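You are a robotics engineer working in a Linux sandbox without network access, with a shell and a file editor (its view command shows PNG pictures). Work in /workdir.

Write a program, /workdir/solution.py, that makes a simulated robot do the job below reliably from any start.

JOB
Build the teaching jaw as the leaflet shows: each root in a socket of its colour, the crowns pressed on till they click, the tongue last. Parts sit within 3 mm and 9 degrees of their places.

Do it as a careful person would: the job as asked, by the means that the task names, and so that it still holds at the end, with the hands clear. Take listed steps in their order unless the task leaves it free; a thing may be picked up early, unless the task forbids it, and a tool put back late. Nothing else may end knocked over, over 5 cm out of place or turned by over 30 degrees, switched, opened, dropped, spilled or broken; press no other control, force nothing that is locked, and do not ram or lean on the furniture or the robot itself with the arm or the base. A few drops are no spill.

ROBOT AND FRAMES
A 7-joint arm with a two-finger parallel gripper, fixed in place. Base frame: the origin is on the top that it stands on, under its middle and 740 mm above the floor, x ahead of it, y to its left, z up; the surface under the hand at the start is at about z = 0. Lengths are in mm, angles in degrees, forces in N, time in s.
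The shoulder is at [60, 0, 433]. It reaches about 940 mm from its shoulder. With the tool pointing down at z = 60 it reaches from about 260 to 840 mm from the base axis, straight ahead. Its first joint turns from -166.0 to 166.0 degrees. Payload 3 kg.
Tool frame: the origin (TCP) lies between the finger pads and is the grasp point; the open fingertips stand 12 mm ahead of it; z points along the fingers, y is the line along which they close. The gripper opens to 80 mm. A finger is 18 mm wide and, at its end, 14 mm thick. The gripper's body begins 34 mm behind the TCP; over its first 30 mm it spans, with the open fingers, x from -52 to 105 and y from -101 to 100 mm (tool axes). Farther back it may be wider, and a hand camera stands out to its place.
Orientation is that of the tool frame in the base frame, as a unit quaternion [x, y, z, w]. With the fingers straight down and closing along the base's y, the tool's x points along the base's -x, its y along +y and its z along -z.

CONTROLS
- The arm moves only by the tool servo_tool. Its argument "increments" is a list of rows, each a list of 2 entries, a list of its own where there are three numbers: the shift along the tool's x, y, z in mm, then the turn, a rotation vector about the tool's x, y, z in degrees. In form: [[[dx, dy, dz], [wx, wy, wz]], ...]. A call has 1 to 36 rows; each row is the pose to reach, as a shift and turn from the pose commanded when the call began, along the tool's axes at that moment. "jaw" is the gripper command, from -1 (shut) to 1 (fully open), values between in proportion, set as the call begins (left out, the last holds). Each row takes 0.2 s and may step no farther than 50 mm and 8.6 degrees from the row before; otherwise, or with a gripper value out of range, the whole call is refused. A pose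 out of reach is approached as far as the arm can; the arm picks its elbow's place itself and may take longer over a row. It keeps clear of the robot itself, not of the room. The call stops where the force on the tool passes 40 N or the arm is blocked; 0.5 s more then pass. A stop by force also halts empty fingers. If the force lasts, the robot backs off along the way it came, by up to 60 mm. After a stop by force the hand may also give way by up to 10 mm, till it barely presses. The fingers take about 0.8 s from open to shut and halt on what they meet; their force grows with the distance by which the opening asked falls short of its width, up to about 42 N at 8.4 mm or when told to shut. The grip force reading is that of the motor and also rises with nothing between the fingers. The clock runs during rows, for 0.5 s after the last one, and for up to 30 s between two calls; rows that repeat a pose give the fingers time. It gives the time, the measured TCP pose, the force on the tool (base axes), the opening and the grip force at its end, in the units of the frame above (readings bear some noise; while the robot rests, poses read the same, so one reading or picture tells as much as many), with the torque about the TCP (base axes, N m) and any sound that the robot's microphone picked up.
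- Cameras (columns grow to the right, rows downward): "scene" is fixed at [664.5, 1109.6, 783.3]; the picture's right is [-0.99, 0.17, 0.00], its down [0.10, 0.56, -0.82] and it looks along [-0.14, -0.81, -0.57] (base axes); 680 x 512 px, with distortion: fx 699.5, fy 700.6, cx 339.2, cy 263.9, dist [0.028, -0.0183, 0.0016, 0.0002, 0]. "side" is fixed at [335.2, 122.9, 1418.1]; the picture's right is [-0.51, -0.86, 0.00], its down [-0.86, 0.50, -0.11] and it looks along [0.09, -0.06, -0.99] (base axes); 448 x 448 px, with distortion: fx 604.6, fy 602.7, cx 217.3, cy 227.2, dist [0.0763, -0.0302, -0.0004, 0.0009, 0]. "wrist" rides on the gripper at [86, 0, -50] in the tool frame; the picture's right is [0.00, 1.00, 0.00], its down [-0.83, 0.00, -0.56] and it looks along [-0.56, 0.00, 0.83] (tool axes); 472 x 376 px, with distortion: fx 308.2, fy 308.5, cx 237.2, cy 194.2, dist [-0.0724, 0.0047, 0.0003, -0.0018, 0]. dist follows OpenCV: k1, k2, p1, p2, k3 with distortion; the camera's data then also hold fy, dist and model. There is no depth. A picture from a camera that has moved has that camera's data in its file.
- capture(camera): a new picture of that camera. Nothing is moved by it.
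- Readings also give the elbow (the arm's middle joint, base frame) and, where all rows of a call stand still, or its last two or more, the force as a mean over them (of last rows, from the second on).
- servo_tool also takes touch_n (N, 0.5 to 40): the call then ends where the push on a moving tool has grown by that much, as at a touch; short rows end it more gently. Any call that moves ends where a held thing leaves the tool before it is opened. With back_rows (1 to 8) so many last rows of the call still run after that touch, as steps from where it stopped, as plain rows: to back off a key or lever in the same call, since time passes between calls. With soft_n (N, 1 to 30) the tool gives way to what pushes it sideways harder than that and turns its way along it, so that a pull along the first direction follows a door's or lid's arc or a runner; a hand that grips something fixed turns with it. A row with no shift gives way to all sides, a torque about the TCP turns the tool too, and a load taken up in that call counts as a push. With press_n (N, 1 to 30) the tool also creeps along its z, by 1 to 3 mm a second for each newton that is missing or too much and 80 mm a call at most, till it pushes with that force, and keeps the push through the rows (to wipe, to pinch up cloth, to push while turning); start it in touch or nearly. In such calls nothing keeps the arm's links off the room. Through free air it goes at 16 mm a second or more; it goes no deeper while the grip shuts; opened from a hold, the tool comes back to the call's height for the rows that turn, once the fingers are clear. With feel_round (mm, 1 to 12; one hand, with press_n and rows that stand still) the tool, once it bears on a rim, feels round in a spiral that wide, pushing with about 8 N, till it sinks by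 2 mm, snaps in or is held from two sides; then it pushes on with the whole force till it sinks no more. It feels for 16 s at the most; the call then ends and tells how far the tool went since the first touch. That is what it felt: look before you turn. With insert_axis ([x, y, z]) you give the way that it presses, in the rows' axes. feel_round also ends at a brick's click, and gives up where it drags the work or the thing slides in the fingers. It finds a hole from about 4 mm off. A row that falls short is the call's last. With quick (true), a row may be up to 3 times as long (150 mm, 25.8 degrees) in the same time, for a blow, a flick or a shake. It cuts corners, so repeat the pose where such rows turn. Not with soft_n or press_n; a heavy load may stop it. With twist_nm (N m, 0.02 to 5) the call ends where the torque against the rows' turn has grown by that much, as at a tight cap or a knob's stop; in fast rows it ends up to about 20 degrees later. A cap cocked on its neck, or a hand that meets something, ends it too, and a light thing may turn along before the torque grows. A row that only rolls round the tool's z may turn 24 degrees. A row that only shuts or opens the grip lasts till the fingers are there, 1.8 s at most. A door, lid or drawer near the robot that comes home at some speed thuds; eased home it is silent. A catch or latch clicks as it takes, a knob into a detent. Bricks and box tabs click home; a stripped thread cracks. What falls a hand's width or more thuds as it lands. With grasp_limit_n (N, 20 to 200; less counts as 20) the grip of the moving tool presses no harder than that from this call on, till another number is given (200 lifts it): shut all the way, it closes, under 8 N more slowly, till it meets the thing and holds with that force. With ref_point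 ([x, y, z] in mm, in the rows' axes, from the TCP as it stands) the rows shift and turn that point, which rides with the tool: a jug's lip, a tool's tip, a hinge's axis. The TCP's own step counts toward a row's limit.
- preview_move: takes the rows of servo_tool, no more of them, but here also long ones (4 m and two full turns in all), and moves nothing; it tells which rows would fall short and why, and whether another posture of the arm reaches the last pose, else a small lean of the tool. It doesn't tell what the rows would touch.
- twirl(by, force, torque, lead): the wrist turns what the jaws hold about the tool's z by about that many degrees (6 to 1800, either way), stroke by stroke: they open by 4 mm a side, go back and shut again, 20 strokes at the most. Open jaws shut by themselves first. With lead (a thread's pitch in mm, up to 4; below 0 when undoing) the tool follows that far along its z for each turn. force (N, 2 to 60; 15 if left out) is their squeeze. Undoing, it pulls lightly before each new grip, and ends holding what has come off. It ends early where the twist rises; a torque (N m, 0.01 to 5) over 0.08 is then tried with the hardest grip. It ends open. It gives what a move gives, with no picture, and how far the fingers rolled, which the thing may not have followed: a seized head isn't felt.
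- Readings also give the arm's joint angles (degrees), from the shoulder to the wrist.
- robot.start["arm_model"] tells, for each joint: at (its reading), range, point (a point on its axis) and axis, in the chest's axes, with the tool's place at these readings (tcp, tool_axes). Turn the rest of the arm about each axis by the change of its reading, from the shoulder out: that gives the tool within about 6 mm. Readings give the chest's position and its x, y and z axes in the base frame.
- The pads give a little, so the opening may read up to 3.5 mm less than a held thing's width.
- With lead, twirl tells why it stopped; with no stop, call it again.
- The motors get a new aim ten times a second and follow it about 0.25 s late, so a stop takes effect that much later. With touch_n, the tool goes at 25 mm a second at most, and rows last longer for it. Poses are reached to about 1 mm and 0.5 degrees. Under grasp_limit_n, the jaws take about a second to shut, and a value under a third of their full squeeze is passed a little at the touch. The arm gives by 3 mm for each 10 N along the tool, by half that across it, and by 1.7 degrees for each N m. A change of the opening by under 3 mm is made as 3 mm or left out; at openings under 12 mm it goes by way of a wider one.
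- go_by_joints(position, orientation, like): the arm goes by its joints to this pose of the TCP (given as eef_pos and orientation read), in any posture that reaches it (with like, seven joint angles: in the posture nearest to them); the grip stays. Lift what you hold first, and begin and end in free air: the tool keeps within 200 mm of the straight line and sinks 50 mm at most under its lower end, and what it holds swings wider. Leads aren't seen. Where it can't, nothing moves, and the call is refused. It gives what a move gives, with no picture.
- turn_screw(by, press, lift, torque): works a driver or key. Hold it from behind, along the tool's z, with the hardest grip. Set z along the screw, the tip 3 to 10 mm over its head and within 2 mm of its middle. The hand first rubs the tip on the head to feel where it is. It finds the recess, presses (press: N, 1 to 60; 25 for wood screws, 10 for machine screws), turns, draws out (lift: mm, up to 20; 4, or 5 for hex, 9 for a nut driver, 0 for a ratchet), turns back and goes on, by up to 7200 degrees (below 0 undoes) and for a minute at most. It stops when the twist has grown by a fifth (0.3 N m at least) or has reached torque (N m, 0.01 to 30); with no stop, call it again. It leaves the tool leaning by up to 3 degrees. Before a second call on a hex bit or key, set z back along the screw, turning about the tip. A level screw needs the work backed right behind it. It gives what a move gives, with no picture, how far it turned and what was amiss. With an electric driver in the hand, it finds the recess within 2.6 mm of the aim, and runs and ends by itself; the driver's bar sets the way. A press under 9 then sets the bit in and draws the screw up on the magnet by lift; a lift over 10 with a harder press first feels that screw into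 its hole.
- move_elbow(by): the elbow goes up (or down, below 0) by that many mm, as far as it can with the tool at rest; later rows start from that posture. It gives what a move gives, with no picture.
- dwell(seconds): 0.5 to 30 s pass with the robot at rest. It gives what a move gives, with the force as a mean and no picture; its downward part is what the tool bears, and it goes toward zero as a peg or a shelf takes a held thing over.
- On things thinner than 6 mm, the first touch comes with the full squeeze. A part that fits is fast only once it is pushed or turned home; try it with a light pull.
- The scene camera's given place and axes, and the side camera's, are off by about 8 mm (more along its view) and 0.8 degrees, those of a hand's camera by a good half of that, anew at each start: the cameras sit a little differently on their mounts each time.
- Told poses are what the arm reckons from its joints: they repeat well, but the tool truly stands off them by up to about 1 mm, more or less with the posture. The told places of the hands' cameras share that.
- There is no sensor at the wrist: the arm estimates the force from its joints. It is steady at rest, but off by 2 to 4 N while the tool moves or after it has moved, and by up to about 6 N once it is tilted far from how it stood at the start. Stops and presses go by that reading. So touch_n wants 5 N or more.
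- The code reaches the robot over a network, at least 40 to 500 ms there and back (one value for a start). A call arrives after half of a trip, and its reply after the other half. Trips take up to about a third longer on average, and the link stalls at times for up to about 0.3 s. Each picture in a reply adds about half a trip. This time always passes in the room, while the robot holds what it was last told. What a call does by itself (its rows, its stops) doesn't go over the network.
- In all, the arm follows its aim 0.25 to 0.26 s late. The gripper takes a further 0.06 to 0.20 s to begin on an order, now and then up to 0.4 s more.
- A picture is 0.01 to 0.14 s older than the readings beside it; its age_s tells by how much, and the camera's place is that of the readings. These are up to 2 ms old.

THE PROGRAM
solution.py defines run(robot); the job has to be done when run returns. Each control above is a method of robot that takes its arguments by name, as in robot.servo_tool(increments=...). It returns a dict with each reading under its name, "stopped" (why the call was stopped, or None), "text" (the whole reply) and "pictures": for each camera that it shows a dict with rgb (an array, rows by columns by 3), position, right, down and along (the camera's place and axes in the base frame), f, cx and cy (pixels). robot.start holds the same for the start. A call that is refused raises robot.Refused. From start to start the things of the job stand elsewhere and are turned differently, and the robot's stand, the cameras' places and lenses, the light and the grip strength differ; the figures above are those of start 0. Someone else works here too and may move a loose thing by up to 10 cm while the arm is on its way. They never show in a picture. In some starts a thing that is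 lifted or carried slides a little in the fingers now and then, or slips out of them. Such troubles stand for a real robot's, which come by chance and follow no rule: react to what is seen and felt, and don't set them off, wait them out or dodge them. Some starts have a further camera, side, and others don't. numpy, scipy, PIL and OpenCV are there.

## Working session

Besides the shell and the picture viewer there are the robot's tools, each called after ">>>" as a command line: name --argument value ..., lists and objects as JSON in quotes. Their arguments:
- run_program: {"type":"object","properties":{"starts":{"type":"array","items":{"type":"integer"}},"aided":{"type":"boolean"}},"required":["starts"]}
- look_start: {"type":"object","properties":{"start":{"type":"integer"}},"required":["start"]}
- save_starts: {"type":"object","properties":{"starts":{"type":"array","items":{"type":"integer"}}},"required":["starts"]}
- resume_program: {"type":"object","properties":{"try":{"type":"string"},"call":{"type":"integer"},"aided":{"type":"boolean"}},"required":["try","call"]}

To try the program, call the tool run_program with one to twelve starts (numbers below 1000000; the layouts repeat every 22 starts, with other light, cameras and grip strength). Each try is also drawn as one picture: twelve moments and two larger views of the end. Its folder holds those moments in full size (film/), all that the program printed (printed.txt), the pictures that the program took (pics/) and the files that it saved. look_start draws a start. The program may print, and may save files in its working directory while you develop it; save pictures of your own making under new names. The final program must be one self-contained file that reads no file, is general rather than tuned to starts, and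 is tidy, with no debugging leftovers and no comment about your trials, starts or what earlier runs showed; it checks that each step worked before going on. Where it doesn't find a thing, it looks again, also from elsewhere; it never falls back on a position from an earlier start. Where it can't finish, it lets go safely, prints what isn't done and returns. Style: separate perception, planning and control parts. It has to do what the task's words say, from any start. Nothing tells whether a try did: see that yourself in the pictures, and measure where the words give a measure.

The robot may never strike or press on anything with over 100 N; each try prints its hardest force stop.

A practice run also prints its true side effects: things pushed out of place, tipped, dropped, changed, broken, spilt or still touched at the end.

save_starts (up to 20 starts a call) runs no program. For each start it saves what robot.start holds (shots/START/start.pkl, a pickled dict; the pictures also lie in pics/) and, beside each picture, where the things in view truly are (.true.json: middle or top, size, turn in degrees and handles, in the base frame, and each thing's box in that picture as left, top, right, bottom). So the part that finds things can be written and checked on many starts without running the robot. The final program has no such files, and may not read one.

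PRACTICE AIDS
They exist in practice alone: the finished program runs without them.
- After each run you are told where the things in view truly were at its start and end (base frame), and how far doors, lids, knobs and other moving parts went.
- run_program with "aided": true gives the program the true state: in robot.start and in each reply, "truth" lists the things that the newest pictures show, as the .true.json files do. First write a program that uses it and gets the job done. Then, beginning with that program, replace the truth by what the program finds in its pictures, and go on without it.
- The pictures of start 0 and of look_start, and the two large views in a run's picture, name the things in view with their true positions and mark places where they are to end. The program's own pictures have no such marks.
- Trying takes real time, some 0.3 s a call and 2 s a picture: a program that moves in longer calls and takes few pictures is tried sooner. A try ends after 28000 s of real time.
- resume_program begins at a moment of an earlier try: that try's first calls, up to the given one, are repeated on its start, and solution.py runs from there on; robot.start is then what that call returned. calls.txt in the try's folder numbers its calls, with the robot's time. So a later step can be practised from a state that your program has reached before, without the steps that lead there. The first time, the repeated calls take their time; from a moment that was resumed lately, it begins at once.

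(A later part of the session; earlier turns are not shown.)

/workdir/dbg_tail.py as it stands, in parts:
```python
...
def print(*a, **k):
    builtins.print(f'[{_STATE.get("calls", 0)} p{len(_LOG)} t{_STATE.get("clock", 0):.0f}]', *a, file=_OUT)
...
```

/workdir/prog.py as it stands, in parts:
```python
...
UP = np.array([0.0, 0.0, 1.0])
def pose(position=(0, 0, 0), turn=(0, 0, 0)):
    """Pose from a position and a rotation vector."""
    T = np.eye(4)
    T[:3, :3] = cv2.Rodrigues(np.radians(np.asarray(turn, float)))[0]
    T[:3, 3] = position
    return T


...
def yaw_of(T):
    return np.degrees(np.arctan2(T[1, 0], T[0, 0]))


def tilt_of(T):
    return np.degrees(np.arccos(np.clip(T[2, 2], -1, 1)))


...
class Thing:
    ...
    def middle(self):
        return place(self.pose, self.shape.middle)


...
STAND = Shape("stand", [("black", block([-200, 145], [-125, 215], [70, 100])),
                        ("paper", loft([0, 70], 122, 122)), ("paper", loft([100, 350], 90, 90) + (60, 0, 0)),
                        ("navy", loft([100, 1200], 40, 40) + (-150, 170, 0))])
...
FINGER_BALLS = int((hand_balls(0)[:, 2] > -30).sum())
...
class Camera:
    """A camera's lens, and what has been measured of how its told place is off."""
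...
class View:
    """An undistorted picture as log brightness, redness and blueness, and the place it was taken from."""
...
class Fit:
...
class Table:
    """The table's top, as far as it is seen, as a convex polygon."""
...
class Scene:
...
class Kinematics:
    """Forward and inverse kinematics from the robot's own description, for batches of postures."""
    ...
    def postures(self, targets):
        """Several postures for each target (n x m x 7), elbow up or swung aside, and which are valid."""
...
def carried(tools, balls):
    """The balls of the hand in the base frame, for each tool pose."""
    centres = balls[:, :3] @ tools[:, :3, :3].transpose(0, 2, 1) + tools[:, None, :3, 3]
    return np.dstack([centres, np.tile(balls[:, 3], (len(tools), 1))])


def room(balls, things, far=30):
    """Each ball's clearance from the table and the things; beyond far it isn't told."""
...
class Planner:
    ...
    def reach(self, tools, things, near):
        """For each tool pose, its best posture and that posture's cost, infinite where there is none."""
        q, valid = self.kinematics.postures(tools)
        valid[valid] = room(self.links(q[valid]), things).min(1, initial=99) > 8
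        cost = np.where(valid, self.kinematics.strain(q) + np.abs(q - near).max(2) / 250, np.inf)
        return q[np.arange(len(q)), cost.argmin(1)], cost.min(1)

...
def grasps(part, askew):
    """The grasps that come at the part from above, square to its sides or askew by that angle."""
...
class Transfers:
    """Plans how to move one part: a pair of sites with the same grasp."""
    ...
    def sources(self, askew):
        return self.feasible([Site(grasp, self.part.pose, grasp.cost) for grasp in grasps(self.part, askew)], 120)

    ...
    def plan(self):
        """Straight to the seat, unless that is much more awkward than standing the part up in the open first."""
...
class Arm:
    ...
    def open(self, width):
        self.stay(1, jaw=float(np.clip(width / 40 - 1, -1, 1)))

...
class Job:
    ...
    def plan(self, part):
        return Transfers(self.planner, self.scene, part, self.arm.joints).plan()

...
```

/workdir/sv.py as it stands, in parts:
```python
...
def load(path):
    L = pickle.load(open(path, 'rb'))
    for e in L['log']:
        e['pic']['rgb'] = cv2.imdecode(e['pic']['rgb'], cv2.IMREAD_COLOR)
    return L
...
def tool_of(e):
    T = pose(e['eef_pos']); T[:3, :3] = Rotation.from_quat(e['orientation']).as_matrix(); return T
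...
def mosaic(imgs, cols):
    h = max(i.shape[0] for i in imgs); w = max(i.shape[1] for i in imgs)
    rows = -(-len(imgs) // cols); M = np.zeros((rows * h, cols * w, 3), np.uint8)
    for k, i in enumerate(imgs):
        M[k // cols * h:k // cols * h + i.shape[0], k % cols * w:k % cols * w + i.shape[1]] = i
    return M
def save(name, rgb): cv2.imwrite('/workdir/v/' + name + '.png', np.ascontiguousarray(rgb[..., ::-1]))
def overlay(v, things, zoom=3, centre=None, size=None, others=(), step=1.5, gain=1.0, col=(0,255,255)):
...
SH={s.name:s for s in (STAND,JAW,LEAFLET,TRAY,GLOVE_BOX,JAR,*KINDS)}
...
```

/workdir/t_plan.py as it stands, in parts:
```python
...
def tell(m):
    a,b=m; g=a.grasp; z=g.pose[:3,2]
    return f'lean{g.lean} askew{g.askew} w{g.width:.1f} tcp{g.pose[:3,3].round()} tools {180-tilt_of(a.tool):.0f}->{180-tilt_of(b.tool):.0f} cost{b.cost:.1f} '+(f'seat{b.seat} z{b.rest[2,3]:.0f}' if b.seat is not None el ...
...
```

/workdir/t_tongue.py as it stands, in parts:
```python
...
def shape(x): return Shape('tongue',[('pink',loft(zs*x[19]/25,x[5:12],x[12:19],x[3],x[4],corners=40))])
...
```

>>> run_program --starts '[0,9]' --aided true

```text
start 0: the program ran to its end; ended at 563 s after 260 calls; force stops 0; side effects: wj premolar l5 is still touched; wj incisor l1 is still touched; picture: runs/013_start0/film.png
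truly, at the start (base frame, mm): teaching jaw middle [424.0, 60.0, 22.0], turned -134.0 degrees; model incisor middle [314.0, -40.0, 25.0], turned 94.0 degrees; model incisor middle [360.0, -338.0, 25.0], turned 36.0 degrees; model canine middle [476.0, 341.0, 27.0], turned -19.0 degrees; model premolar middle [663.0, 98.0, 25.0], turned -106.0 degrees; model premolar middle [279.0, 224.0, 25.0], turned 128.0 degrees; model molar stump middle [555.0, 426.0, 20.0], turned 6.0 degrees; model molar middle [398.0, -149.0, 24.0], turned 131.0 degrees; model wisdom tooth middle [308.0, 270.0, 23.0], turned -69.0 degrees; model incisor middle [249.0, -204.0, 25.0], turned -38.0 degrees; model incisor middle [257.0, -112.0, 29.0], turned 135.0 degrees; model canine middle [332.0, -110.0, 31.0], turned -135.0 degrees; model premolar middle [770.0, 141.0, 25.0], turned -143.0 degrees; model premolar stump middle [234.0, 135.0, 20.0], turned -180.0 degrees; model molar middle [588.0, 139.0, 28.0], turned 43.0 degrees; model implant middle [590.0, 306.0, 20.0], turned 26.0 degrees
truly, at the end (base frame, mm): teaching jaw middle [381.0, 88.0, 22.0], turned -136.0 degrees; model incisor middle [383.0, 139.0, 38.0], turned -160.0 degrees; model incisor middle [345.0, 99.0, 38.0], turned -110.0 degrees; model canine middle [298.0, 109.0, 45.0], turned -93.0 degrees; model premolar middle [663.0, 98.0, 25.0], turned -106.0 degrees; model premolar middle [387.0, 167.0, 61.0], turned 163.0 degrees; model molar stump middle [555.0, 426.0, 20.0], turned 6.0 degrees; model molar middle [398.0, -149.0, 24.0], turned 131.0 degrees; model wisdom tooth middle [308.0, 270.0, 23.0], turned -69.0 degrees; model incisor middle [354.0, 116.0, 38.0], turned -127.0 degrees; model incisor middle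 [368.0, 129.0, 38.0], turned -142.0 degrees; model canine middle [363.0, 172.0, 45.0], turned -179.0 degrees; model premolar middle [770.0, 141.0, 25.0], turned -143.0 degrees; model premolar stump middle [234.0, 135.0, 20.0], turned -180.0 degrees; model molar middle [588.0, 139.0, 28.0], turned 43.0 degrees; model implant middle [590.0, 306.0, 20.0], turned 26.0 degrees
obot))
         ~~~~^^^^^^^^^^^^^
  File "solution.py", line 1696, in run
    Job(robot).build()
    ~~~~~~~~~~~~~~~~^^
  File "solution.py", line 1692, in build
    self.recover()
    ~~~~~~~~~~~~^^
  File "solution.py", line 1674, in recover
    raise RuntimeError("holding")
RuntimeError: holding

cpu 182 filled 6 setbacks 1

start 9: the program ran to its end; ended at 1270 s after 632 calls; force stops 0; side effects: none; picture: runs/013_start9/film.png
truly, at the start (base frame, mm): teaching jaw middle [480.0, 72.0, 22.0], turned -135.0 degrees; model incisor middle [255.0, -38.0, 29.0], turned -135.0 degrees; model incisor middle [411.0, -68.0, 25.0], turned -111.0 degrees; model canine middle [298.0, 112.0, 27.0], turned -160.0 degrees; model premolar middle [868.0, 47.0, 25.0], turned 38.0 degrees; model premolar middle [293.0, 0.0, 29.0], turned 135.0 degrees; model molar stump middle [789.0, 367.0, 20.0], turned 169.0 degrees; model molar middle [449.0, -136.0, 24.0], turned 55.0 degrees; model wisdom tooth middle [604.0, 437.0, 23.0], turned 92.0 degrees; model incisor middle [411.0, -165.0, 25.0], turned -20.0 degrees; model incisor middle [191.0, -234.0, 25.0], turned -10.0 degrees; model canine middle [378.0, -243.0, 27.0], turned 10.0 degrees; model premolar middle [374.0, 176.0, 25.0], turned 37.0 degrees; model premolar stump middle [282.0, 200.0, 20.0], turned -130.0 degrees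; model molar middle [786.0, 173.0, 24.0], turned 152.0 degrees; model implant middle [718.0, 360.0, 20.0], turned 7.0 degrees
truly, at the end (base frame, mm): teaching jaw middle [501.0, 49.0, 22.0], turned -135.0 degrees; model incisor middle [369.0, 233.0, 6.0], turned -112.0 degrees; model incisor middle [351.0, 351.0, 25.0], turned -119.0 degrees; model canine middle [481.0, 133.0, 45.0], turned 180.0 degrees; model premolar middle [868.0, 47.0, 25.0], turned 38.0 degrees; model premolar middle [526.0, 123.0, 43.0], turned 158.0 degrees; model molar stump middle [551.0, 110.0, 38.0], turned 152.0 degrees; model molar middle [440.0, -1.0, 42.0], turned 119.0 degrees; model wisdom tooth middle [476.0, -57.0, 41.0], turned 126.0 degrees; model incisor middle [419.0, 222.0, 6.0], turned -105.0 degrees; model incisor middle [191.0, -234.0, 25.0], turned -10.0 degrees; model canine middle [417.0, 69.0, 45.0], turned -92.0 degrees; model premolar middle [504.0, 130.0, 43.0], turned -14.0 degrees; model premolar stump middle [428.0, 25.0, 38.0], turned 113.0 degrees; model molar middle [581.0, 93.0, 42.0], turned 147.0 degrees; model implant middle [458.0, -30.0, 38.0], turned -57.0 degrees
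cpu 304 filled 18 setbacks 8
```

```bash
cd /workdir; cat runs/013_start0/out.txt | cut -c1-170; tail -12 runs/013_start0/calls2.txt | cut -c1-220
```

```text
[60 p30 t131] incisor [313.  -39.8  24.8] yaw 95 tilt 0 lean 20 askew 0.0 seat 0 cost 3.1
[62 p31 t137]    hover 0.76 0.78 63 [1.  0.8] [0.1 0.2] 0.62 0.64
[66 p31 t146]    grip 16.8 16.9
[71 p32 t154]    in hand 0.71 0.67 62 [-0.3  0.1  0.4] [0.6 0.6 0.2]
[71 p32 t154]    jaw 0.19 188 rims 0.14 197 [ 0.8 -0.1] [ 0.7 -0.2]
[73 p32 t159]    down -1.2 [ 0.1 -0. ] None 
[76 p33 t162]    seated 0.80 0.75 62 [ 0.2  0.4 -2.9] [-0.4  0.3 -0.2]
[82 p36 t175] incisor [ 256.7 -111.3   28.8] yaw 131 tilt 0 lean 30 askew 0.0 seat 1 cost 3.2
[84 p37 t183]    hover 0.49 0.80 96 [0.5 0.8] [0.2 4.3] 0.47 0.69
[88 p37 t191]    grip 15.4 17.1
[92 p38 t197]    in hand 0.61 0.75 91 [-2.3 -0.7  2. ] [0.  3.5 1. ]
[92 p38 t197]    jaw 0.19 127 rims 0.13 123 [-0.2  0.1] [ 0.6 -0.5]
[94 p38 t202]    down -1.8 [ 0.  -0.1] None 
[97 p39 t206]    seated 0.82 0.50 22 [-0.1  0.2 -4.6] [-0.2 -0.1 -0.1]
[103 p42 t217] incisor [ 248.9 -203.5   24.8] yaw -36 tilt 0 lean 10 askew 0.0 seat 2 cost 4.4
[105 p43 t226]    hover 0.75 0.61 94 [0.2 0.3] [0.1 0.2] 0.68 0.69
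[109 p43 t235]    grip 15.7 17.1
[113 p44 t243]    in hand 0.64 0.80 88 [0.  0.3 0.8] [0.4 1.6 1. ]
[113 p44 t243]    jaw 0.19 142 rims 0.13 170 [0.  0.6] [0.2 0.8]
[115 p44 t248]    down -1.3 [0.4 0.3] None 
[118 p45 t251]    seated 0.54 0.58 51 [ 0.1  0.3 -3.7] [ 0.7 -0.3  0.5]
[127 p48 t265] incisor [ 359.4 -338.1   24.8] yaw 35 tilt 0 lean 0 askew 0.0 seat 3 cost 4.0
[130 p49 t272]    hover 0.71 0.89 84 [0.6 0.8] [0.1 0.1] 0.66 0.78
[134 p49 t281]    grip 15.7 17.1
[139 p50 t291]    in hand 0.64 0.61 84 [-2.1 -0.   1.7] [-0.5  2.2  0.7]
[139 p50 t291]    jaw 0.18 156 rims 0.14 143 [-0.2  0.1] [0.8 0.1]
[141 p50 t296]    down -1.7 [0.3 0. ] None 
[144 p51 t300]    seated 0.81 0.70 45 [-0.1  0.1 -4.7] [ 0.4 -0.3 -0.2]
[203 p80 t404] canine [ 331.8 -110.7   30.2] yaw -136 tilt 0 lean 0 askew 0.0 seat 0 cost 2.8
[205 p81 t439]    hover 0.59 0.77 77 [0.5 0.5] [0.7 1.1] 0.55 0.70
[209 p81 t448]    grip 19.6 21.0
[213 p82 t455]    in hand 0.53 0.79 86 [ 0.8 -0.2 -0.4] [-0.3  1.4 -0.2]
[213 p82 t455]    jaw 0.42 151 rims 0.46 102 [-0.1  0.2] [-0.1  0.6]
[215 p82 t460]    down 0.4 [-0.3 -0.1] stopped in row 13: the force on the tool changed by as much as was asked; the commanded pose now lies on the row's line, as far alo
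[218 p83 t464]    seated 0.75 0.64 58 [ 0.4 -0.2  0.5] [ 0.5 -0.3  0.2]
[225 p86 t475] canine [475.5 340.7  26.2] yaw -20 tilt 0 lean 0 askew 0.0 seat 1 cost 3.2
[227 p87 t483]    hover 0.72 0.79 93 [0.3 0.2] [0.1 0.2] 0.69 0.80
[231 p87 t492]    grip 19.6 21.0
[235 p88 t498]    in hand 0.50 0.87 86 [ 1.3  0.3 -0.1] [0.2 1.3 1. ]
[235 p88 t498]    jaw 0.42 145 rims 0.41 128 [-0.8 -0.1] [-0.8  0.1]
[237 p88 t504]    down 0.9 [-0.2 -0.5] stopped in row 13: the force on the tool changed by as much as was asked; the commanded pose now lies on the row's line, as far alo
[240 p89 t506]    seated 0.75 0.59 75 [ 0.3 -0.7  0.1] [ 0.1 -0.2 -0.1]
[246 p92 t516] premolar [277.9 223.5  24. ] yaw 128 tilt 0 lean 0 askew 0.0 seat 1 cost 1.5
[248 p93 t525]    hover 0.68 0.89 107 [0.3 0.4] [0.1 0.5] 0.66 0.84
[252 p93 t534]    grip 22.7 24.8
[257 p94 t541]    in hand 0.69 0.78 94 [-1.5 -0.1  1.8] [-0.  -0.2 -0.7]
[257 p94 t541]    jaw 0.45 146 rims 0.48 127 [-0.5  0.5] [-0.2  0.6]
[259 p94 t546]    down 16.5 [-0.2  0. ] stopped in row 10: the force on the tool changed by as much as was asked; the commanded pose now lies on the row's line, as far al
[260 p94 t563]    felt 16.5 [ 1.2 -2.1] None 
[260 p94 t563] SETBACK the premolar doesn't go in
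[260 p94 t563] Traceback (most recent call last):
  File "solution.py", line 1689, in build
    self.put(target)
    ~~~~~~~~^^^^^^^^
  File "solution.py", line 1654, in put
    raise Setback(f"the {kind.name} doesn't go in")
<run_path>.Setback: the premolar doesn't go in

During handling of the above exception, another exception occurred:

Traceback (most recent call last):
  File "solution.py", line 1732, in run
    try: _run(_Spy(robot))
         ~~~~^^^^^^^^^^^^^
  File "solution.py", line 1696, in run
    Job(robot).build()
    ~~~~~~~~~~~~~~~~^^
  File "solution.py", line 1692, in build
    self.recover()
    ~~~~~~~~~~~~^^
  File "solution.py", line 1674, in recover
    raise RuntimeError("holding")
RuntimeError: holding

247 go_by_joints [277.9 223.5 127. ] {} -> t524.9 [278.3, 223.6, 126.9] F[1.0, 0.0, -1.8] gap28.6 gf0.1 None None q[45.9, 13.8, 0.1, 168.2, 0.9, -2.0, -82.8]
249 servo_tool [[0, 0, 0], [0, 0, 0]] {'jaw': -0.15420002690195156} -> t526.5 [278.2, 223.7, 126.8] F[1.0, 0.2, -1.9] gap33.6 gf0.0 None None q[46.0, 13.8, 0.0, 168.2, 0.9, -2.0, -82.9]
250 servo_tool [[0.0, 0.2, 0.1], [-0.0, 0.0, 0.6]] {} -> t527.8 [278.2, 223.7, 126.8] F[0.8, 0.4, -2.3] gap33.6 gf0.1 None None q[46.0, 13.8, 0.0, 168.2, 1.1, -2.0, -82.5]
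251 servo_tool [[0.0, 0.1, 87.8], [0.0, -0.0, 0.1]] {'touch_n': 12} -> t532.3 [278.1, 223.4, 39.4] F[2.2, -0.5, -2.8] gap33.6 gf0.0 None None q[45.7, 36.5, 0.0, 160.0, 0.1, -16.5, -81.9]
252 servo_tool [[0, 0, 0], [0, 0, 0]] {'jaw': -1, 'grasp_limit_n': 36} -> t534.0 [278.2, 223.4, 39.5] F[2.3, -0.6, -2.8] gap22.7 gf33.3 None None q[45.7, 36.5, 0.1, 160.0, 0.3, -16.5, -81.5]
253 servo_tool [[-0.0, -0.0, -88.5], [0.0, 0.0, 0.0]] {} -> t536.2 [277.6, 223.2, 127.5] F[0.2, -0.2, -3.8] gap22.7 gf32.8 None None q[45.8, 13.5, -0.2, 168.4, -0.5, -1.9, -80.9]
254 go_by_joints [397.7 174.1 177. ] {} -> t538.7 [397.4, 173.6, 176.8] F[-1.9, -1.0, -1.7] gap22.7 gf33.1 None None q[23.1, 6.9, 3.8, 159.3, -0.9, 13.8, -137.1]
255 go_by_joints [385.1 167.6 127. ] {} -> t539.9 [385.3, 167.4, 126.8] F[0.5, -2.2, -2.9] gap22.7 gf32.9 None None q[24.4, 16.8, 1.7, 159.5, -4.0, 3.7, -134.8]
256 servo_tool [[-0.1, -0.0, 11.9], [-0.1, 0.1, -0.0]] {} -> t541.2 [385.1, 167.6, 114.7] F[-0.1, -1.6, -1.3] gap22.7 gf33.3 None None q[26.3, 19.5, 0.0, 158.5, -4.6, 2.2, -133.9]
258 servo_tool [[1.2, -0.4, 0.2], [0.1, 0.3, 0.7]] {} -> t542.9 [386.3, 167.9, 114.7] F[1.0, -1.3, -0.9] gap22.7 gf32.8 None None q[26.1, 19.7, 0.1, 158.7, -4.5, 1.1, -133.7]
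259 servo_tool [[-0.3, 0.2, 57.4], [-0.1, -0.1, 0.1]] {'touch_n': 12} -> t545.6 [386.2, 167.7, 75.3] F[2.1, -0.5, -0.4] gap22.7 gf32.9 stopped in row 10: the force on the tool changed by as much as was asked; the command
260 servo_tool [[0, 0, 0], [0, 0, 0]] {'press_n': 12, 'insert_axis': [-0.00765145503570879, 0.003068177502563478, 0.9999660201840107], 'feel_round': 4} -> t562.8 [387.6, 165.6, 75.3] F[1.9, 0.4, 6.7] gap23.0 gf33.0 None 
```

```bash
cd /workdir && cat runs/013_start9/out.txt | cut -c1-150 | head -90
```

```text
[62 p30 t127] incisor [410.8 -68.2  24.9] yaw -110 tilt 0 lean 0 askew 0.0 seat 3 cost 0.8
[64 p31 t135]    hover 0.73 0.79 81 [0.7 0.6] [0.1 0.2] 0.63 0.76
[68 p31 t144]    grip 17.0 16.9
[72 p32 t149]    in hand 0.55 0.91 65 [-1.5 -0.   1.7] [-1.1  1.9 -0.8]
[72 p32 t149]    jaw 0.18 224 rims 0.10 205 [-0.4 -0.4] [-0.2 -0.7]
[74 p32 t154]    down -1.8 [-0.2 -0. ] None 
[77 p33 t156]    seated 0.24 0.02 55 [-0.1  0.1 -3.4] [ 0.6 -0.5 -0.6]
[83 p36 t166] incisor [253.9 -38.3  28.8] yaw -134 tilt 0 lean 38 askew 0.0 seat 0 cost 4.1
[85 p37 t172]    hover 0.55 0.73 103 [1.  0.4] [0.3 1. ] 0.54 0.67
[89 p37 t180]    grip 15.3 17.1
[93 p38 t186]    in hand 0.59 0.79 94 [-1.1 -0.2  1.3] [-0.9  3.5 -0.2]
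[93 p38 t186]    jaw 0.16 87 rims 0.15 114 [0.1 0.2] [-0.3  0.5]
[95 p38 t190]    down -1.1 [ 0.3 -0.3] None 
[98 p39 t194]    seated 0.19 0.22 77 [-0.  -0.6  1.4] [ 2.4 -0.1 -0.1]
[105 p42 t206] incisor [ 410.1 -164.8   24.9] yaw -19 tilt 0 lean 0 askew 0.0 seat 1 cost 2.2
[107 p43 t217]    hover 0.73 0.85 87 [0.5 0.6] [0.  0.8] 0.64 0.81
[111 p43 t226]    grip 15.6 17.1
[115 p44 t234]    in hand 0.65 0.71 68 [-0.9 -0.3  0. ] [-1.   1.9  0.6]
[115 p44 t234]    jaw 0.16 141 rims 0.14 163 [ 0.9 -0.5] [0.  0.5]
[117 p44 t239]    down -0.2 [ 0.4 -0.3] None 
[120 p45 t242]    seated 0.20 0.04 53 [ 0.1 -0.3  1.1] [0.3 0.1 0.2]
[187 p78 t378] incisor [344.3 124.7   6.3] yaw 106 tilt 84 lean 90 askew 0.0 seat None cost 6.9
[189 p79 t388]    hover 0.70 0.72 103 [0.6 0.5] [0.1 1.1] 0.68 0.78
[193 p79 t396]    grip 15.3 17.1
[196 p80 t400]    in hand 0.61 0.64 77 [-0.5  0.2  1.7] [-0.  -0.2  0. ]
[198 p80 t406]    down -1.1 [ 0.  -0.5] None 
[206 p83 t418] incisor [350.  296.8   6.1] yaw 125 tilt 83 lean 55 askew 15.0 seat None cost 10.0
[209 p84 t431]    hover 0.68 0.68 110 [0.6 0.4] [0.3 0.5] 0.67 0.77
[213 p84 t440]    grip 15.3 17.3
[217 p85 t447]    in hand 0.61 0.83 34 [-1.4  0.4  0.8] [0.5 1.  0.1]
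[219 p85 t453]    down -0.1 [ 0.5 -0.1] None 
[235 p92 t479] SETBACK the incisor isn't where it was
[243 p95 t498] SETBACK no way to take the incisor
[251 p98 t518] SETBACK no way to take the incisor
[258 p101 t536] canine [297.9 112.1  26.2] yaw -159 tilt 0 lean 10 askew 0.0 seat 0 cost 2.4
[260 p102 t541]    hover 0.71 0.83 106 [0.7 0.2] [0.2 0. ] 0.65 0.83
[264 p102 t549]    grip 19.7 21.0
[269 p103 t556]    in hand 0.72 0.69 77 [ 0.3  0.2 -0.1] [-0.6  0.8 -0.5]
[269 p103 t556]    jaw 0.42 129 rims 0.43 132 [-0.3 -0. ] [-0.3  0.1]
[271 p103 t560]    down 0.8 [ 0.9 -0.2] None 
[274 p104 t563]    seated 0.74 0.49 78 [-0.2  0.1  0.4] [ 0.4  0.  -0.3]
[282 p107 t578] canine [ 376.9 -242.6   26.2] yaw 10 tilt 0 lean 0 askew 0.0 seat 1 cost 1.4
[284 p108 t585]    hover 0.68 0.86 97 [0.7 0.4] [0.1 0. ] 0.65 0.86
[288 p108 t594]    grip 19.7 21.0
[292 p109 t601]    in hand 0.59 0.86 70 [ 0.6 -0.1 -0.2] [-0.5  1.4 -1.1]
[292 p109 t601]    jaw 0.44 161 rims 0.44 99 [-0.1 -0.3] [-0.1 -0.3]
[294 p109 t606]    down -0.2 [-0.1  0.1] None 
[297 p110 t610]    seated 0.71 0.56 57 [-0.2 -0.3  0.4] [-0.2  0.1  0.1]
[303 p113 t620] premolar [373.3 175.1  24. ] yaw 37 tilt 0 lean 0 askew 0.0 seat 1 cost 1.0
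[305 p114 t631]    hover 0.65 0.89 112 [0.1 0.3] [0.  0.3] 0.62 0.84
[309 p114 t639]    grip 22.8 24.8
[314 p115 t646]    in hand 0.65 0.71 92 [-0.7  0.1  1.3] [-0.2 -0.5 -0.2]
[314 p115 t646]    jaw 0.45 144 rims 0.48 130 [-0.1 -0. ] [0.  0.2]
[316 p115 t651]    down -1.3 [-0.4 -0. ] None 
[319 p116 t654]    seated 0.55 0.77 76 [-0.2  0.  -0.8] [0.5 0.4 0.4]
[326 p119 t666] premolar [292.3  -0.2  28. ] yaw 134 tilt 0 lean 30 askew 0.0 seat 0 cost 3.5
[328 p120 t673]    hover 0.38 0.50 79 [0.6 0.3] [0.2 0.4] 0.50 0.65
[332 p120 t682]    grip 22.8 24.8
[336 p121 t688]    in hand 0.72 0.84 54 [0.6 0.4 0.9] [-0.3  0.5 -0.4]
[336 p121 t688]    jaw 0.52 154 rims 0.48 78 [0.  0.5] [0.3 0.5]
[338 p121 t693]    down 0.7 [-0.1 -0. ] None 
[341 p122 t696]    seated 0.61 0.53 84 [ 0.6 -0.1 -0.1] [ 0.4 -1.7 -0.1]
[343 p123 t699] SETBACK no way to take the premolar
[346 p124 t711] SETBACK no way to take the premolar
[349 p125 t720] SETBACK no way to take the premolar
[352 p126 t729] SETBACK no way to take the premolar
[355 p127 t738] SETBACK no way to take the premolar
[364 p130 t758] molar [785.7 171.8  23.3] yaw -27 tilt 0 lean 0 askew 0.0 seat 0 cost 0.9
[366 p131 t763]    hover 0.71 0.83 139 [0.8 0.6] [0.1 0.3] 0.65 0.82
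[370 p131 t772]    grip 28.6 29.6
[374 p132 t778]    in hand 0.69 0.69 79 [-1.4  0.2  0.8] [-0.3 -2.1 -0.3]
[374 p132 t778]    jaw 0.54 169 rims 0.40 95 [ 0.6 -0. ] [0.5 0.2]
[376 p132 t782]    down -0.8 [-0.3  0.2] None 
[379 p133 t786]    seated 0.74 0.61 123 [-0.2  0.1  0.3] [ 0.6 -1.2  0.1]
[386 p136 t798] molar [ 447.8 -135.8   23.3] yaw 54 tilt 0 lean 0 askew 0.0 seat 1 cost 1.3
[388 p137 t805]    hover 0.74 0.88 138 [1.  0.5] [0.1 0.2] 0.59 0.86
[392 p137 t814]    grip 30.6 31.5
[396 p138 t819]    in hand 0.71 0.92 85 [0.2 0.  0.4] [ 0.1 -0.8 -0.1]
[396 p138 t819]    jaw 0.36 200 rims 0.44 133 [0.5 0. ] [ 0.2 -0.5]
[398 p138 t824]    down -0.1 [0.6 0.1] None 
[401 p139 t827]    seated 0.78 0.81 117 [ 0.4 -0.1  0.3] [0.6 0.4 0.5]
[408 p142 t842] wisdom tooth [497.6 356.7  22.1] yaw -99 tilt 0 lean 0 askew 0.0 seat 0 cost 1.2
[410 p143 t853]    hover 0.68 0.84 120 [0.2 0.3] [0. 0.] 0.64 0.74
[414 p143 t861]    grip 24.5 25.9
[418 p144 t868]    in hand 0.59 0.82 97 [-0.1  0.1  0. ] [ 0.6 -0.7 -0. ]
[418 p144 t868]    jaw 0.46 175 rims 0.36 67 [0.5 0.1] [ 1. -0.]
[420 p144 t872]    down -0.1 [0.3 0. ] None 
[423 p145 t875]    seated 0.71 0.79 92 [-0.2 -0.1 -0.6] [ 0.7 -0.9  0.2]
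[429 p148 t887] wisdom tooth [603.7 436.7  22.1] yaw -89 tilt 0 lean 0 askew 0.0 seat 1 cost 1.4
[431 p149 t893]    hover 0.71 0.82 121 [0.4 0.4] [0.1 0. ] 0.65 0.73
```

View /workdir/runs/013_start9/film.png

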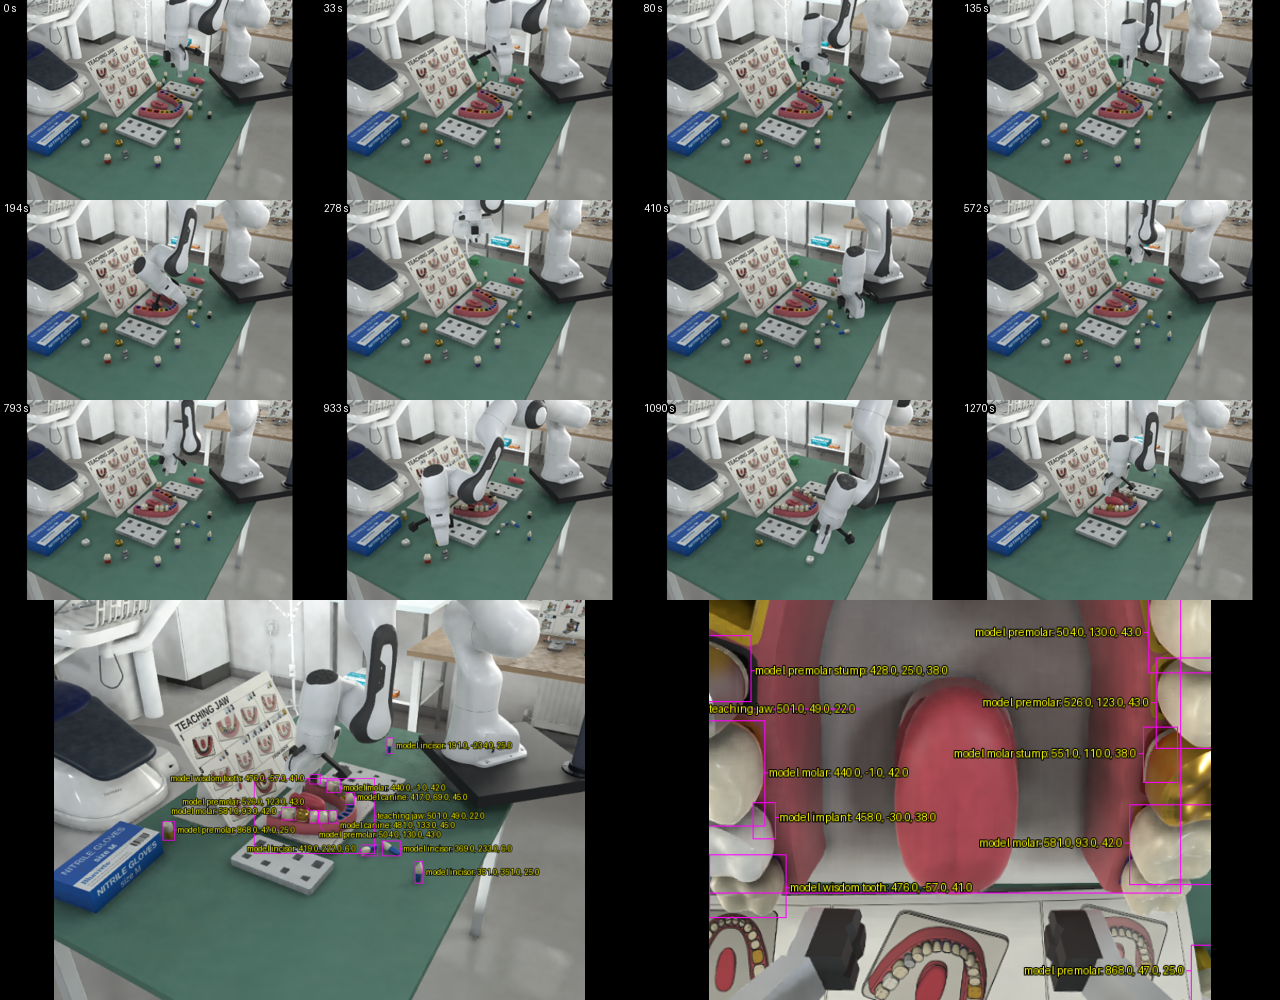

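```bash
cd /workdir && cat runs/013_start9/out.txt | cut -c1-140 | tail -n +91; cat > t_moved.py <<'E'
from sv import *
for r in sys.argv[1:]:
    L=pickle.load(open(f'runs/{r}/log.pkl','rb')); last=None
    for k,e in enumerate(L['log']):
        tr=e['truth']; tr=tr['things'] if isinstance(tr,dict) else tr
        for t in tr or []:
            if 'jaw' in t['name']:
                if last is None or np.abs(np.subtract(t['centre'],last)).max()>0.9: print(r,'pic',k,'call',e['number'],'t',e['clock'],t['centre'],t['yaw'],'tcp',e['eef_pos'],'prev seen',seen if last is not None else None)
                last=t['centre']; seen=(k,e['clock'])
E
python t_moved.py 013_start0 013_start9; grep -n "snap\|click\|thud" runs/013_start9/calls2.txt | cut -c1-200
```

```text
[435 p149 t902]    grip 26.5 27.7
[440 p150 t910]    in hand 0.62 0.78 110 [-0.5  0.1  0.8] [ 0.1 -0.1  0.1]
[440 p150 t910]    jaw 0.36 157 rims 0.40 103 [1.4 0.2] [ 0.7 -0.6]
[442 p150 t915]    down -0.5 [0.2 0. ] stopped in row 13: the force on the tool changed by as much as was asked; the commanded pose now lies
[445 p151 t918]    seated 0.66 0.81 110 [ 0.6 -0.1 -0.4] [-0.5  0.4  0.7]
[451 p154 t933] implant [718.4 359.6  19.3] yaw 8 tilt 0 lean 0 askew 0.0 seat 0 cost 0.8
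[453 p155 t938]    hover 0.58 0.88 80 [0.4 0.7] [0.1 0.1] 0.47 0.78
[457 p155 t946]    grip 12.2 12.5
[462 p156 t954]    in hand 0.47 0.78 75 [-1.9  0.3  1.4] [0.7 1.6 2.3]
[462 p156 t954]    jaw 0.50 165 rims 0.29 55 [ 0.1 -0.7] [-0.1 -0.2]
[464 p156 t959]    down -0.9 [-0.2  0.3] None 
[467 p157 t962]    seated 0.66 0.76 66 [ 0.1 -0.1 -0.6] [ 0.3 -0.2  0.3]
[474 p160 t974] premolar stump [282.2 200.3  19.3] yaw 51 tilt 0 lean 0 askew 0.0 seat 0 cost 1.6
[476 p161 t980]    hover 0.65 0.69 89 [0.2 0.6] [0.  0.5] 0.62 0.64
[480 p161 t988]    grip 13.3 13.8
[485 p162 t996]    in hand 0.67 0.73 95 [ 0.6  0.3 -0.6] [0.5 1.6 0.6]
[485 p162 t996]    jaw 0.47 151 rims 0.44 78 [ 0.  -0.4] [ 0.2 -0.8]
[487 p162 t1001]    down 0.2 [-0.2  0.4] stopped in row 13: the force on the tool changed by as much as was asked; the commanded pose now li
[490 p163 t1003]    seated 0.72 0.85 83 [ 0.6 -0.2 -0.2] [-0.2 -0.   0.1]
[497 p166 t1013] molar stump [788.9 366.6  19.2] yaw -11 tilt 0 lean 20 askew 0.0 seat 0 cost 2.7
[499 p167 t1018]    hover 0.68 0.64 95 [0.5 0.4] [0.1 0.1] 0.59 0.75
[503 p167 t1027]    grip 17.0 17.9
[508 p168 t1035]    in hand 0.64 0.84 98 [-2.2  0.2  2.5] [ 0.6  0.8 -0.5]
[508 p168 t1035]    jaw 0.57 174 rims 0.35 41 [ 0.7 -0.1] [1. 0.]
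[510 p168 t1040]    down -1.5 [0.1 0.1] None 
[513 p169 t1042]    seated 0.77 0.86 79 [-0.6 -0.2  0.3] [ 0.3 -0.5 -0.4]
[520 p172 t1054] white crown [869.5 229.2   9.1] yaw -149 tilt 0 lean 30 askew 0.0 seat None cost 4.4
[522 p173 t1061]    hover 0.70 0.74 152 [0.3 0.4] [0.1 0.1] 0.66 0.76
[526 p173 t1069]    grip 28.6 29.1
[530 p174 t1075]    in hand 0.29 0.79 101 [ 2.2 -0.6  1.1] [ 0.  -3.2  2.2]
[532 p174 t1081]    down 0.6 [0.2 0.1] None 
[540 p177 t1097] white crown [549.8 424.9   9.1] yaw -120 tilt 0 lean 0 askew 0.0 seat 0 cost 1.3
[542 p178 t1102]    hover 0.72 0.77 127 [0.4 0.1] [0.1 0. ] 0.65 0.67
[546 p178 t1110]    grip 28.9 29.5
[551 p179 t1119]    in hand 0.53 0.76 90 [ 0.  -0.1  0.7] [-0.2  1.1  0.1]
[551 p179 t1119]    jaw 0.49 132 rims 0.31 26 [ 0.3 -0.5] [ 0.2 -0.5]
[553 p179 t1122]    down 9.6 [ 0.4 -0.4] stopped in row 7: the force on the tool changed by as much as was asked; the commanded pose now lie
[554 p179 t1126]    felt 0.5 [ 1. -1.] stopped in row 4: it sank and bears again, or is held from two sides; the commanded pose is now the m
[558 p180 t1129]    seated 0.69 0.88 134 [ 0.9 -0.   0.8] [ 0.2 -0.8 -0. ]
[565 p183 t1143] steel crown [469.7 273.8  10. ] yaw 142 tilt 0 lean 0 askew 0.0 seat 0 cost 0.9
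[567 p184 t1150]    hover 0.71 0.76 70 [0.4 0.3] [0.  0.7] 0.61 0.83
[571 p184 t1158]    grip 22.8 23.7
[576 p185 t1164]    in hand 0.33 0.60 70 [ 0.3  0.2 -1.3] [ 0.4 -4.6 -0.9]
[576 p185 t1164]    jaw 0.45 136 rims 0.43 69 [ 0.  -0.4] [ 0.3 -0.8]
[578 p185 t1168]    down 3.5 [ 0.8 -0.2] stopped in row 8: the force on the tool changed by as much as was asked; the commanded pose now lie
[579 p185 t1170]    pressed -0.7 [ 0.8 -0.3] None snap
[583 p186 t1174]    seated 0.52 0.68 93 [-0.3 -0.3  0.9] [0.3 1.  0.1]
[590 p189 t1187] gold crown [731.8 272.    9. ] yaw 98 tilt 0 lean 0 askew 0.0 seat 0 cost 1.2
[592 p190 t1195]    hover 0.68 0.80 165 [0.2 0.8] [0.  0.2] 0.62 0.79
[596 p190 t1203]    grip 28.9 28.5
[600 p191 t1209]    in hand 0.51 0.55 131 [ 1.2 -0.1 -0.1] [-0.2  2.1 -1.4]
[600 p191 t1209]    jaw 0.48 130 rims 0.35 35 [0.3 0.2] [0.3 0.3]
[602 p191 t1213]    down 5.7 [0.7 0.3] stopped in row 8: the force on the tool changed by as much as was asked; the commanded pose now lies 
[603 p191 t1215]    pressed -1.9 [ 3.  -0.4] None snap
[607 p192 t1220]    seated 0.59 0.53 179 [ 0.5 -0.2 -0.3] [ 1.  -6.7 -0.2]
[614 p195 t1231] tongue [ 207.2 -165.9   12.6] yaw 50 tilt 0 lean 10 askew 0.0 seat 0 cost 4.2
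[616 p196 t1238]    hover 0.76 0.89 116 [1.3 0.3] [0.2 0. ] 0.69 0.88
[620 p196 t1248]    grip 48.3 50.4
[625 p197 t1258]    in hand 0.46 0.79 59 [-1.1 -0.   2.1] [ 0.6 -1.7  0.9]
[625 p197 t1258]    jaw 0.52 68 rims 0.36 42 [ 0.8 -0.2] [ 1.  -0.4]
[627 p197 t1263]    down 1.5 [ 2.3 -1.7] stopped in row 11: the force on the tool changed by as much as was asked; the commanded pose now li
[628 p197 t1265]    pressed 1.4 [ 2.7 -2. ] None 
[632 p198 t1270]    seated 0.52 0.90 110 [-0.6  0.7  0.9] [2.9 0.6 0.2]
013_start0 pic 0 call 1 t 0.0 [424.0, 60.0, 22.0] -134.0 tcp [480.8, 62.3, 301.8] prev seen None
013_start0 pic 31 call 71 t 154.0 [381.0, 88.0, 22.0] -136.0 tcp [382.3, 138.2, 117.4] prev seen (30, 136.9)
013_start9 pic 0 call 1 t 0.0 [480.0, 72.0, 22.0] -135.0 tcp [451.8, 176.2, 276.8] prev seen None
013_start9 pic 31 call 72 t 148.7 [501.0, 49.0, 22.0] -135.0 tcp [400.5, 110.7, 114.2] prev seen (30, 134.7)
375:554 servo_tool [[0, 0, 0], [0, 0, 0]] {'press_n': 28, 'insert_axis': [0.01977072669807288, 0.002940835660828948, 0.9998002149686939], 'feel_round': 4} -> t1125.6 [458.4, -30.9, 60.7] F[-0.8, -3.8,
394:579 servo_tool [[0, 0, 0], [0, 0, 0]] {'press_n': 28, 'insert_axis': [-0.08327492022986596, -0.008035509833900133, 0.9964942138529548]} -> t1170.4 [428.4, 23.2, 57.5] F[-5.5, -2.1, 26.7] gap22.8 g
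412:603 servo_tool [[0, 0, 0], [0, 0, 0]] {'press_n': 28, 'insert_axis': [0.03399550153665827, 0.003476358064880683, 0.9994159398418037]} -> t1214.9 [551.9, 109.9, 57.6] F[-8.0, -4.0, 27.4] gap28.6 gf
```

```bash
cd /workdir && cat >> sv.py <<'E'
class Run:
    """a recorded job run: R.view(i), R.scene(i)"""
    def __init__(s,name):
        s.L=pickle.load(open(f'/workdir/runs/{name}/log.pkl','rb')); s.log=s.L['log']; s.cam=Camera(s.L['start']['pictures']['wrist'])
        for e in s.log[:40]:
            if e['name']=='wrist': View(s.cam,dict(e['pic'],rgb=np.zeros((376,472,3),np.uint8)),tool_of(e),e['gap'])
        s.cam.correction=s.log[-1]['correction']; s.cam.cast=s.log[-1]['cast']; s.table=None
    def view(s,i):
        e=s.log[i]; p=dict(e['pic'],rgb=cv2.imdecode(e['pic']['rgb'],cv2.IMREAD_COLOR))
        cam=s.cam if e['name']=='wrist' else Camera(p)
        v=View(cam,p,*((tool_of(e),e['gap']) if e['name']=='wrist' else ())); v.rgb=cv2.remap(p['rgb'],*cam.maps,cv2.INTER_CUBIC,borderMode=cv2.BORDER_REPLICATE); return v
    def scene(s,i,table=False):
        e=s.log[i]; S=Scene(); th=lambda d:d and Thing(SH[d[0]],d[1])
        S.jaw=th(e['jaw']); S.fixtures=[th(d) for d in e['fixtures']]; S.sightings=[Fit(th(d),a,b,c) for d,a,b,c in e['sightings']]; S.filled={(SH[n],k) for n,k in e['filled']}
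        if table:
            s.table=s.table or Table([s.view(k) for k in range(1,21)]); S.table=s.table
        return S
    def held(s,i):
        d=s.log[i]['held']; return d and Thing(SH[d[0]],tool_of(s.log[i])@d[1])
    def truth(s,i):
        tr=s.log[i]['truth']; return (tr['things'] if isinstance(tr,dict) else tr) or []
E
cat > t_show.py <<'E'
from sv import *
R=Run(sys.argv[1]); ims=[]; ov=len(sys.argv)>3
for i in eval(f'list({sys.argv[2]})'):
    v=R.view(i); S=R.scene(i); th=[t for t in S.things if t.shape is not STAND]+list(filter(None,[R.held(i)]))
    im=overlay(v,th if ov else [],1,others=[],step=4); cv2.putText(im,str(i),(5,20),0,.7,(255,255,0),2); ims.append(im)
save('a',mosaic(ims,3))
E
python t_show.py 013_start9 "[190,191,196,197,122,123]"; python - <<'E'
import sys; sys.path.insert(0,'/workdir')
from sv import *
R=Run('013_start9')
print([ (t['name'],t['centre'],t['yaw'],t['tilt']) for t in R.truth(197)])
E
```

```text
[('teaching jaw', [501.0, 49.0, 22.0], -135.0, 0), ('model incisor', [369.0, 233.0, 6.0], -112.0, 83), ('model incisor', [351.0, 351.0, 25.0], -119.0, 0), ('model canine', [481.0, 133.0, 45.0], 180.0, 0), ('model premolar', [868.0, 47.0, 25.0], 38.0, 0), ('model premolar', [526.0, 123.0, 43.0], 158.0, 0), ('model molar stump', [551.0, 110.0, 38.0], 152.0, 0), ('model molar', [440.0, -1.0, 42.0], 119.0, 0), ('model wisdom tooth', [476.0, -57.0, 41.0], 126.0, 0), ('model incisor', [419.0, 222.0, 6.0], -105.0, 84), ('model incisor', [191.0, -234.0, 25.0], -10.0, 0), ('model canine', [417.0, 69.0, 45.0], -92.0, 0), ('model premolar', [504.0, 130.0, 43.0], -14.0, 0), ('model premolar stump', [428.0, 25.0, 38.0], 113.0, 0), ('model molar', [581.0, 93.0, 42.0], 147.0, 0), ('model implant', [458.0, -30.0, 38.0], -57.0, 0)]
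```

View /workdir/v/a.png

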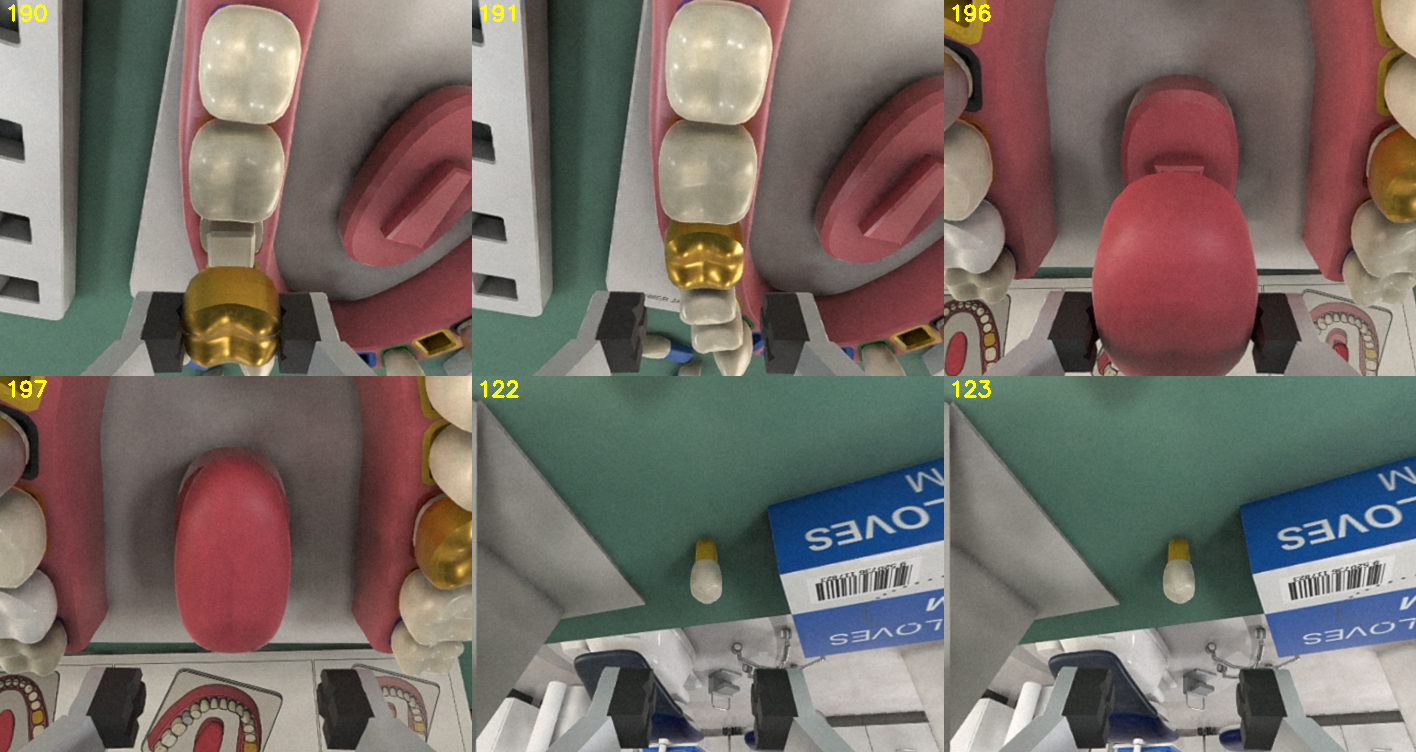

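```bash
cd /workdir && cat > t_why.py <<'E'
from sv import *
import collections
from t_plan import tell
def why(S,pl,p,q):
    T=Transfers(pl,S,p,q); print('part',p.shape.name,p.middle,round(yaw_of(p.pose)),round(tilt_of(p.pose)))
    for askew in (0,15,30,45):
        G=grasps(p,askew); C=collections.Counter(); ok=[]
        for g in G:
            tool=p.pose@g.pose; bad=None
            for rise in (0,6,14,25,40,60,85):
                b=carried(pose(rise*UP)@tool[None],g.hand)[0]
                for t in [None]+T.things:
                    gaps=room(b,[t] if t else [],12)
                    if gaps[:FINGER_BALLS].min()<.3 or gaps[FINGER_BALLS:].min()<2.5: bad=(t.shape.name if t else 'table','fing' if gaps[:FINGER_BALLS].min()<.3 else 'body',rise>0); break
                if bad: break
            if bad: C[bad]+=1
            else: ok.append(g)
        r=''
        if ok:
            tools=np.array([p.pose@g.pose for g in ok]); qq,v=pl.kinematics.postures(tools); _,c=pl.reach(tools,T.things,q)
            r=f'ik {v.any(1).sum()} links {np.isfinite(c).sum()} sources {len(T.sources(askew))} leans {sorted({g.lean for g,x in zip(ok,v.any(1)) if x})}'
        print(' askew',askew,len(G),dict(C),'free',len(ok),r)
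    m=T.plan(); print(' plan',m and tell(m))
if __name__=='__main__':
    R=Run(sys.argv[1]); i=int(sys.argv[2]); S=R.scene(i,True); pl=Planner(Kinematics(R.L['start'])); c=np.array(list(map(float,sys.argv[3:5])))
    p=min((f.thing for f in S.sightings),key=lambda t:np.linalg.norm(t.middle[:2]-c)); why(S,pl,p,np.array(R.log[i]['joints']))
    print([(t.shape.name,t.pose[:3,3].round(),round(yaw_of(t.pose))) for t in S.fixtures])
    print([(f.thing.shape.name,f.thing.middle.round(),round(tilt_of(f.thing.pose)),round(f.score,2)) for f in S.sightings if np.linalg.norm(f.thing.middle[:2]-c)<150])
E
export OMP_NUM_THREADS=1; python t_why.py 013_start9 123 868 47; python t_why.py 013_start9 98 369 233
```

```text
part premolar [866.82  45.93  24.  ] 38 0
 askew 0 808 {('leaflet', 'body', True): 138, ('leaflet', 'body', False): 308, ('glove box', 'body', False): 170, ('table', 'body', False): 108} free 84 ik 0 links 0 sources 0 leans []
 askew 15 1604 {('leaflet', 'body', False): 579, ('leaflet', 'body', True): 268, ('glove box', 'body', False): 348, ('table', 'body', False): 208, ('glove box', 'fing', False): 15} free 186 ik 0 links 0 sources 0 leans []
 askew 30 1552 {('leaflet', 'body', False): 541, ('leaflet', 'body', True): 158, ('glove box', 'body', False): 349, ('table', 'body', False): 204, ('glove box', 'fing', False): 32} free 268 ik 0 links 0 sources 0 leans []
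 askew 45 780 {('leaflet', 'body', False): 262, ('glove box', 'body', False): 161, ('leaflet', 'body', True): 61, ('table', 'body', False): 104, ('glove box', 'fing', False): 23} free 169 ik 0 links 0 sources 0 leans []
 plan None
[('leaflet', array([572., -77.,   0.]), -132), ('tray', array([625., 222.,  -0.]), -135), ('tray', array([328., -74.,  -0.]), 45), ('glove box', array([994., 148.,  -0.]), 51), ('jar', array([ 387., -474.,   -0.]), -178)]
[('molar', array([785., 171.,  23.]), 0, np.float64(0.27)), ('premolar', array([867.,  46.,  24.]), 0, np.float64(0.26))]
part incisor [369.57 233.03   6.26] -120 84
 askew 0 204 {('table', 'fing', False): 198, ('jaw', 'body', False): 1} free 5 ik 5 links 5 sources 5 leans [70, 90]
 askew 15 384 {('table', 'fing', False): 360, ('premolar', 'body', False): 3, ('jaw', 'body', False): 4, ('premolar', 'fing', False): 1, ('table', 'body', False): 1, ('premolar stump', 'body', False): 6} free 9 ik 9 links 9 sources 9 leans [70, 90]
 askew 30 436 {('table', 'fing', False): 436} free 0 
 askew 45 210 {('table', 'fing', False): 210} free 0 
 plan lean90 askew0.0 w17.1 tcp[-12.   0.  34.] tools 13->0 cost6.4 TABLE [362. 347.   8.] tilt90
[('leaflet', array([572., -77.,   0.]), -132), ('tray', array([625., 222.,  -0.]), -135), ('tray', array([328., -74.,  -0.]), 45), ('glove box', array([994., 148.,  -0.]), 51), ('jar', array([ 387., -474.,   -0.]), -178)]
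[('premolar stump', array([282., 200.,  19.]), 0, np.float64(0.28)), ('canine', array([298., 112.,  26.]), 0, np.float64(0.49)), ('incisor', array([351., 350.,  25.]), 0, np.float64(0.43)), ('incisor', array([419., 222.,   6.]), 84, np.float64(0.51)), ('incisor', array([370., 233.,   6.]), 84, np.float64(0.48)), ('premolar', array([374., 176.,  24.]), 0, np.float64(0.46)), ('steel crown', array([469., 273.,  10.]), 0, np.float64(0.44))]
```

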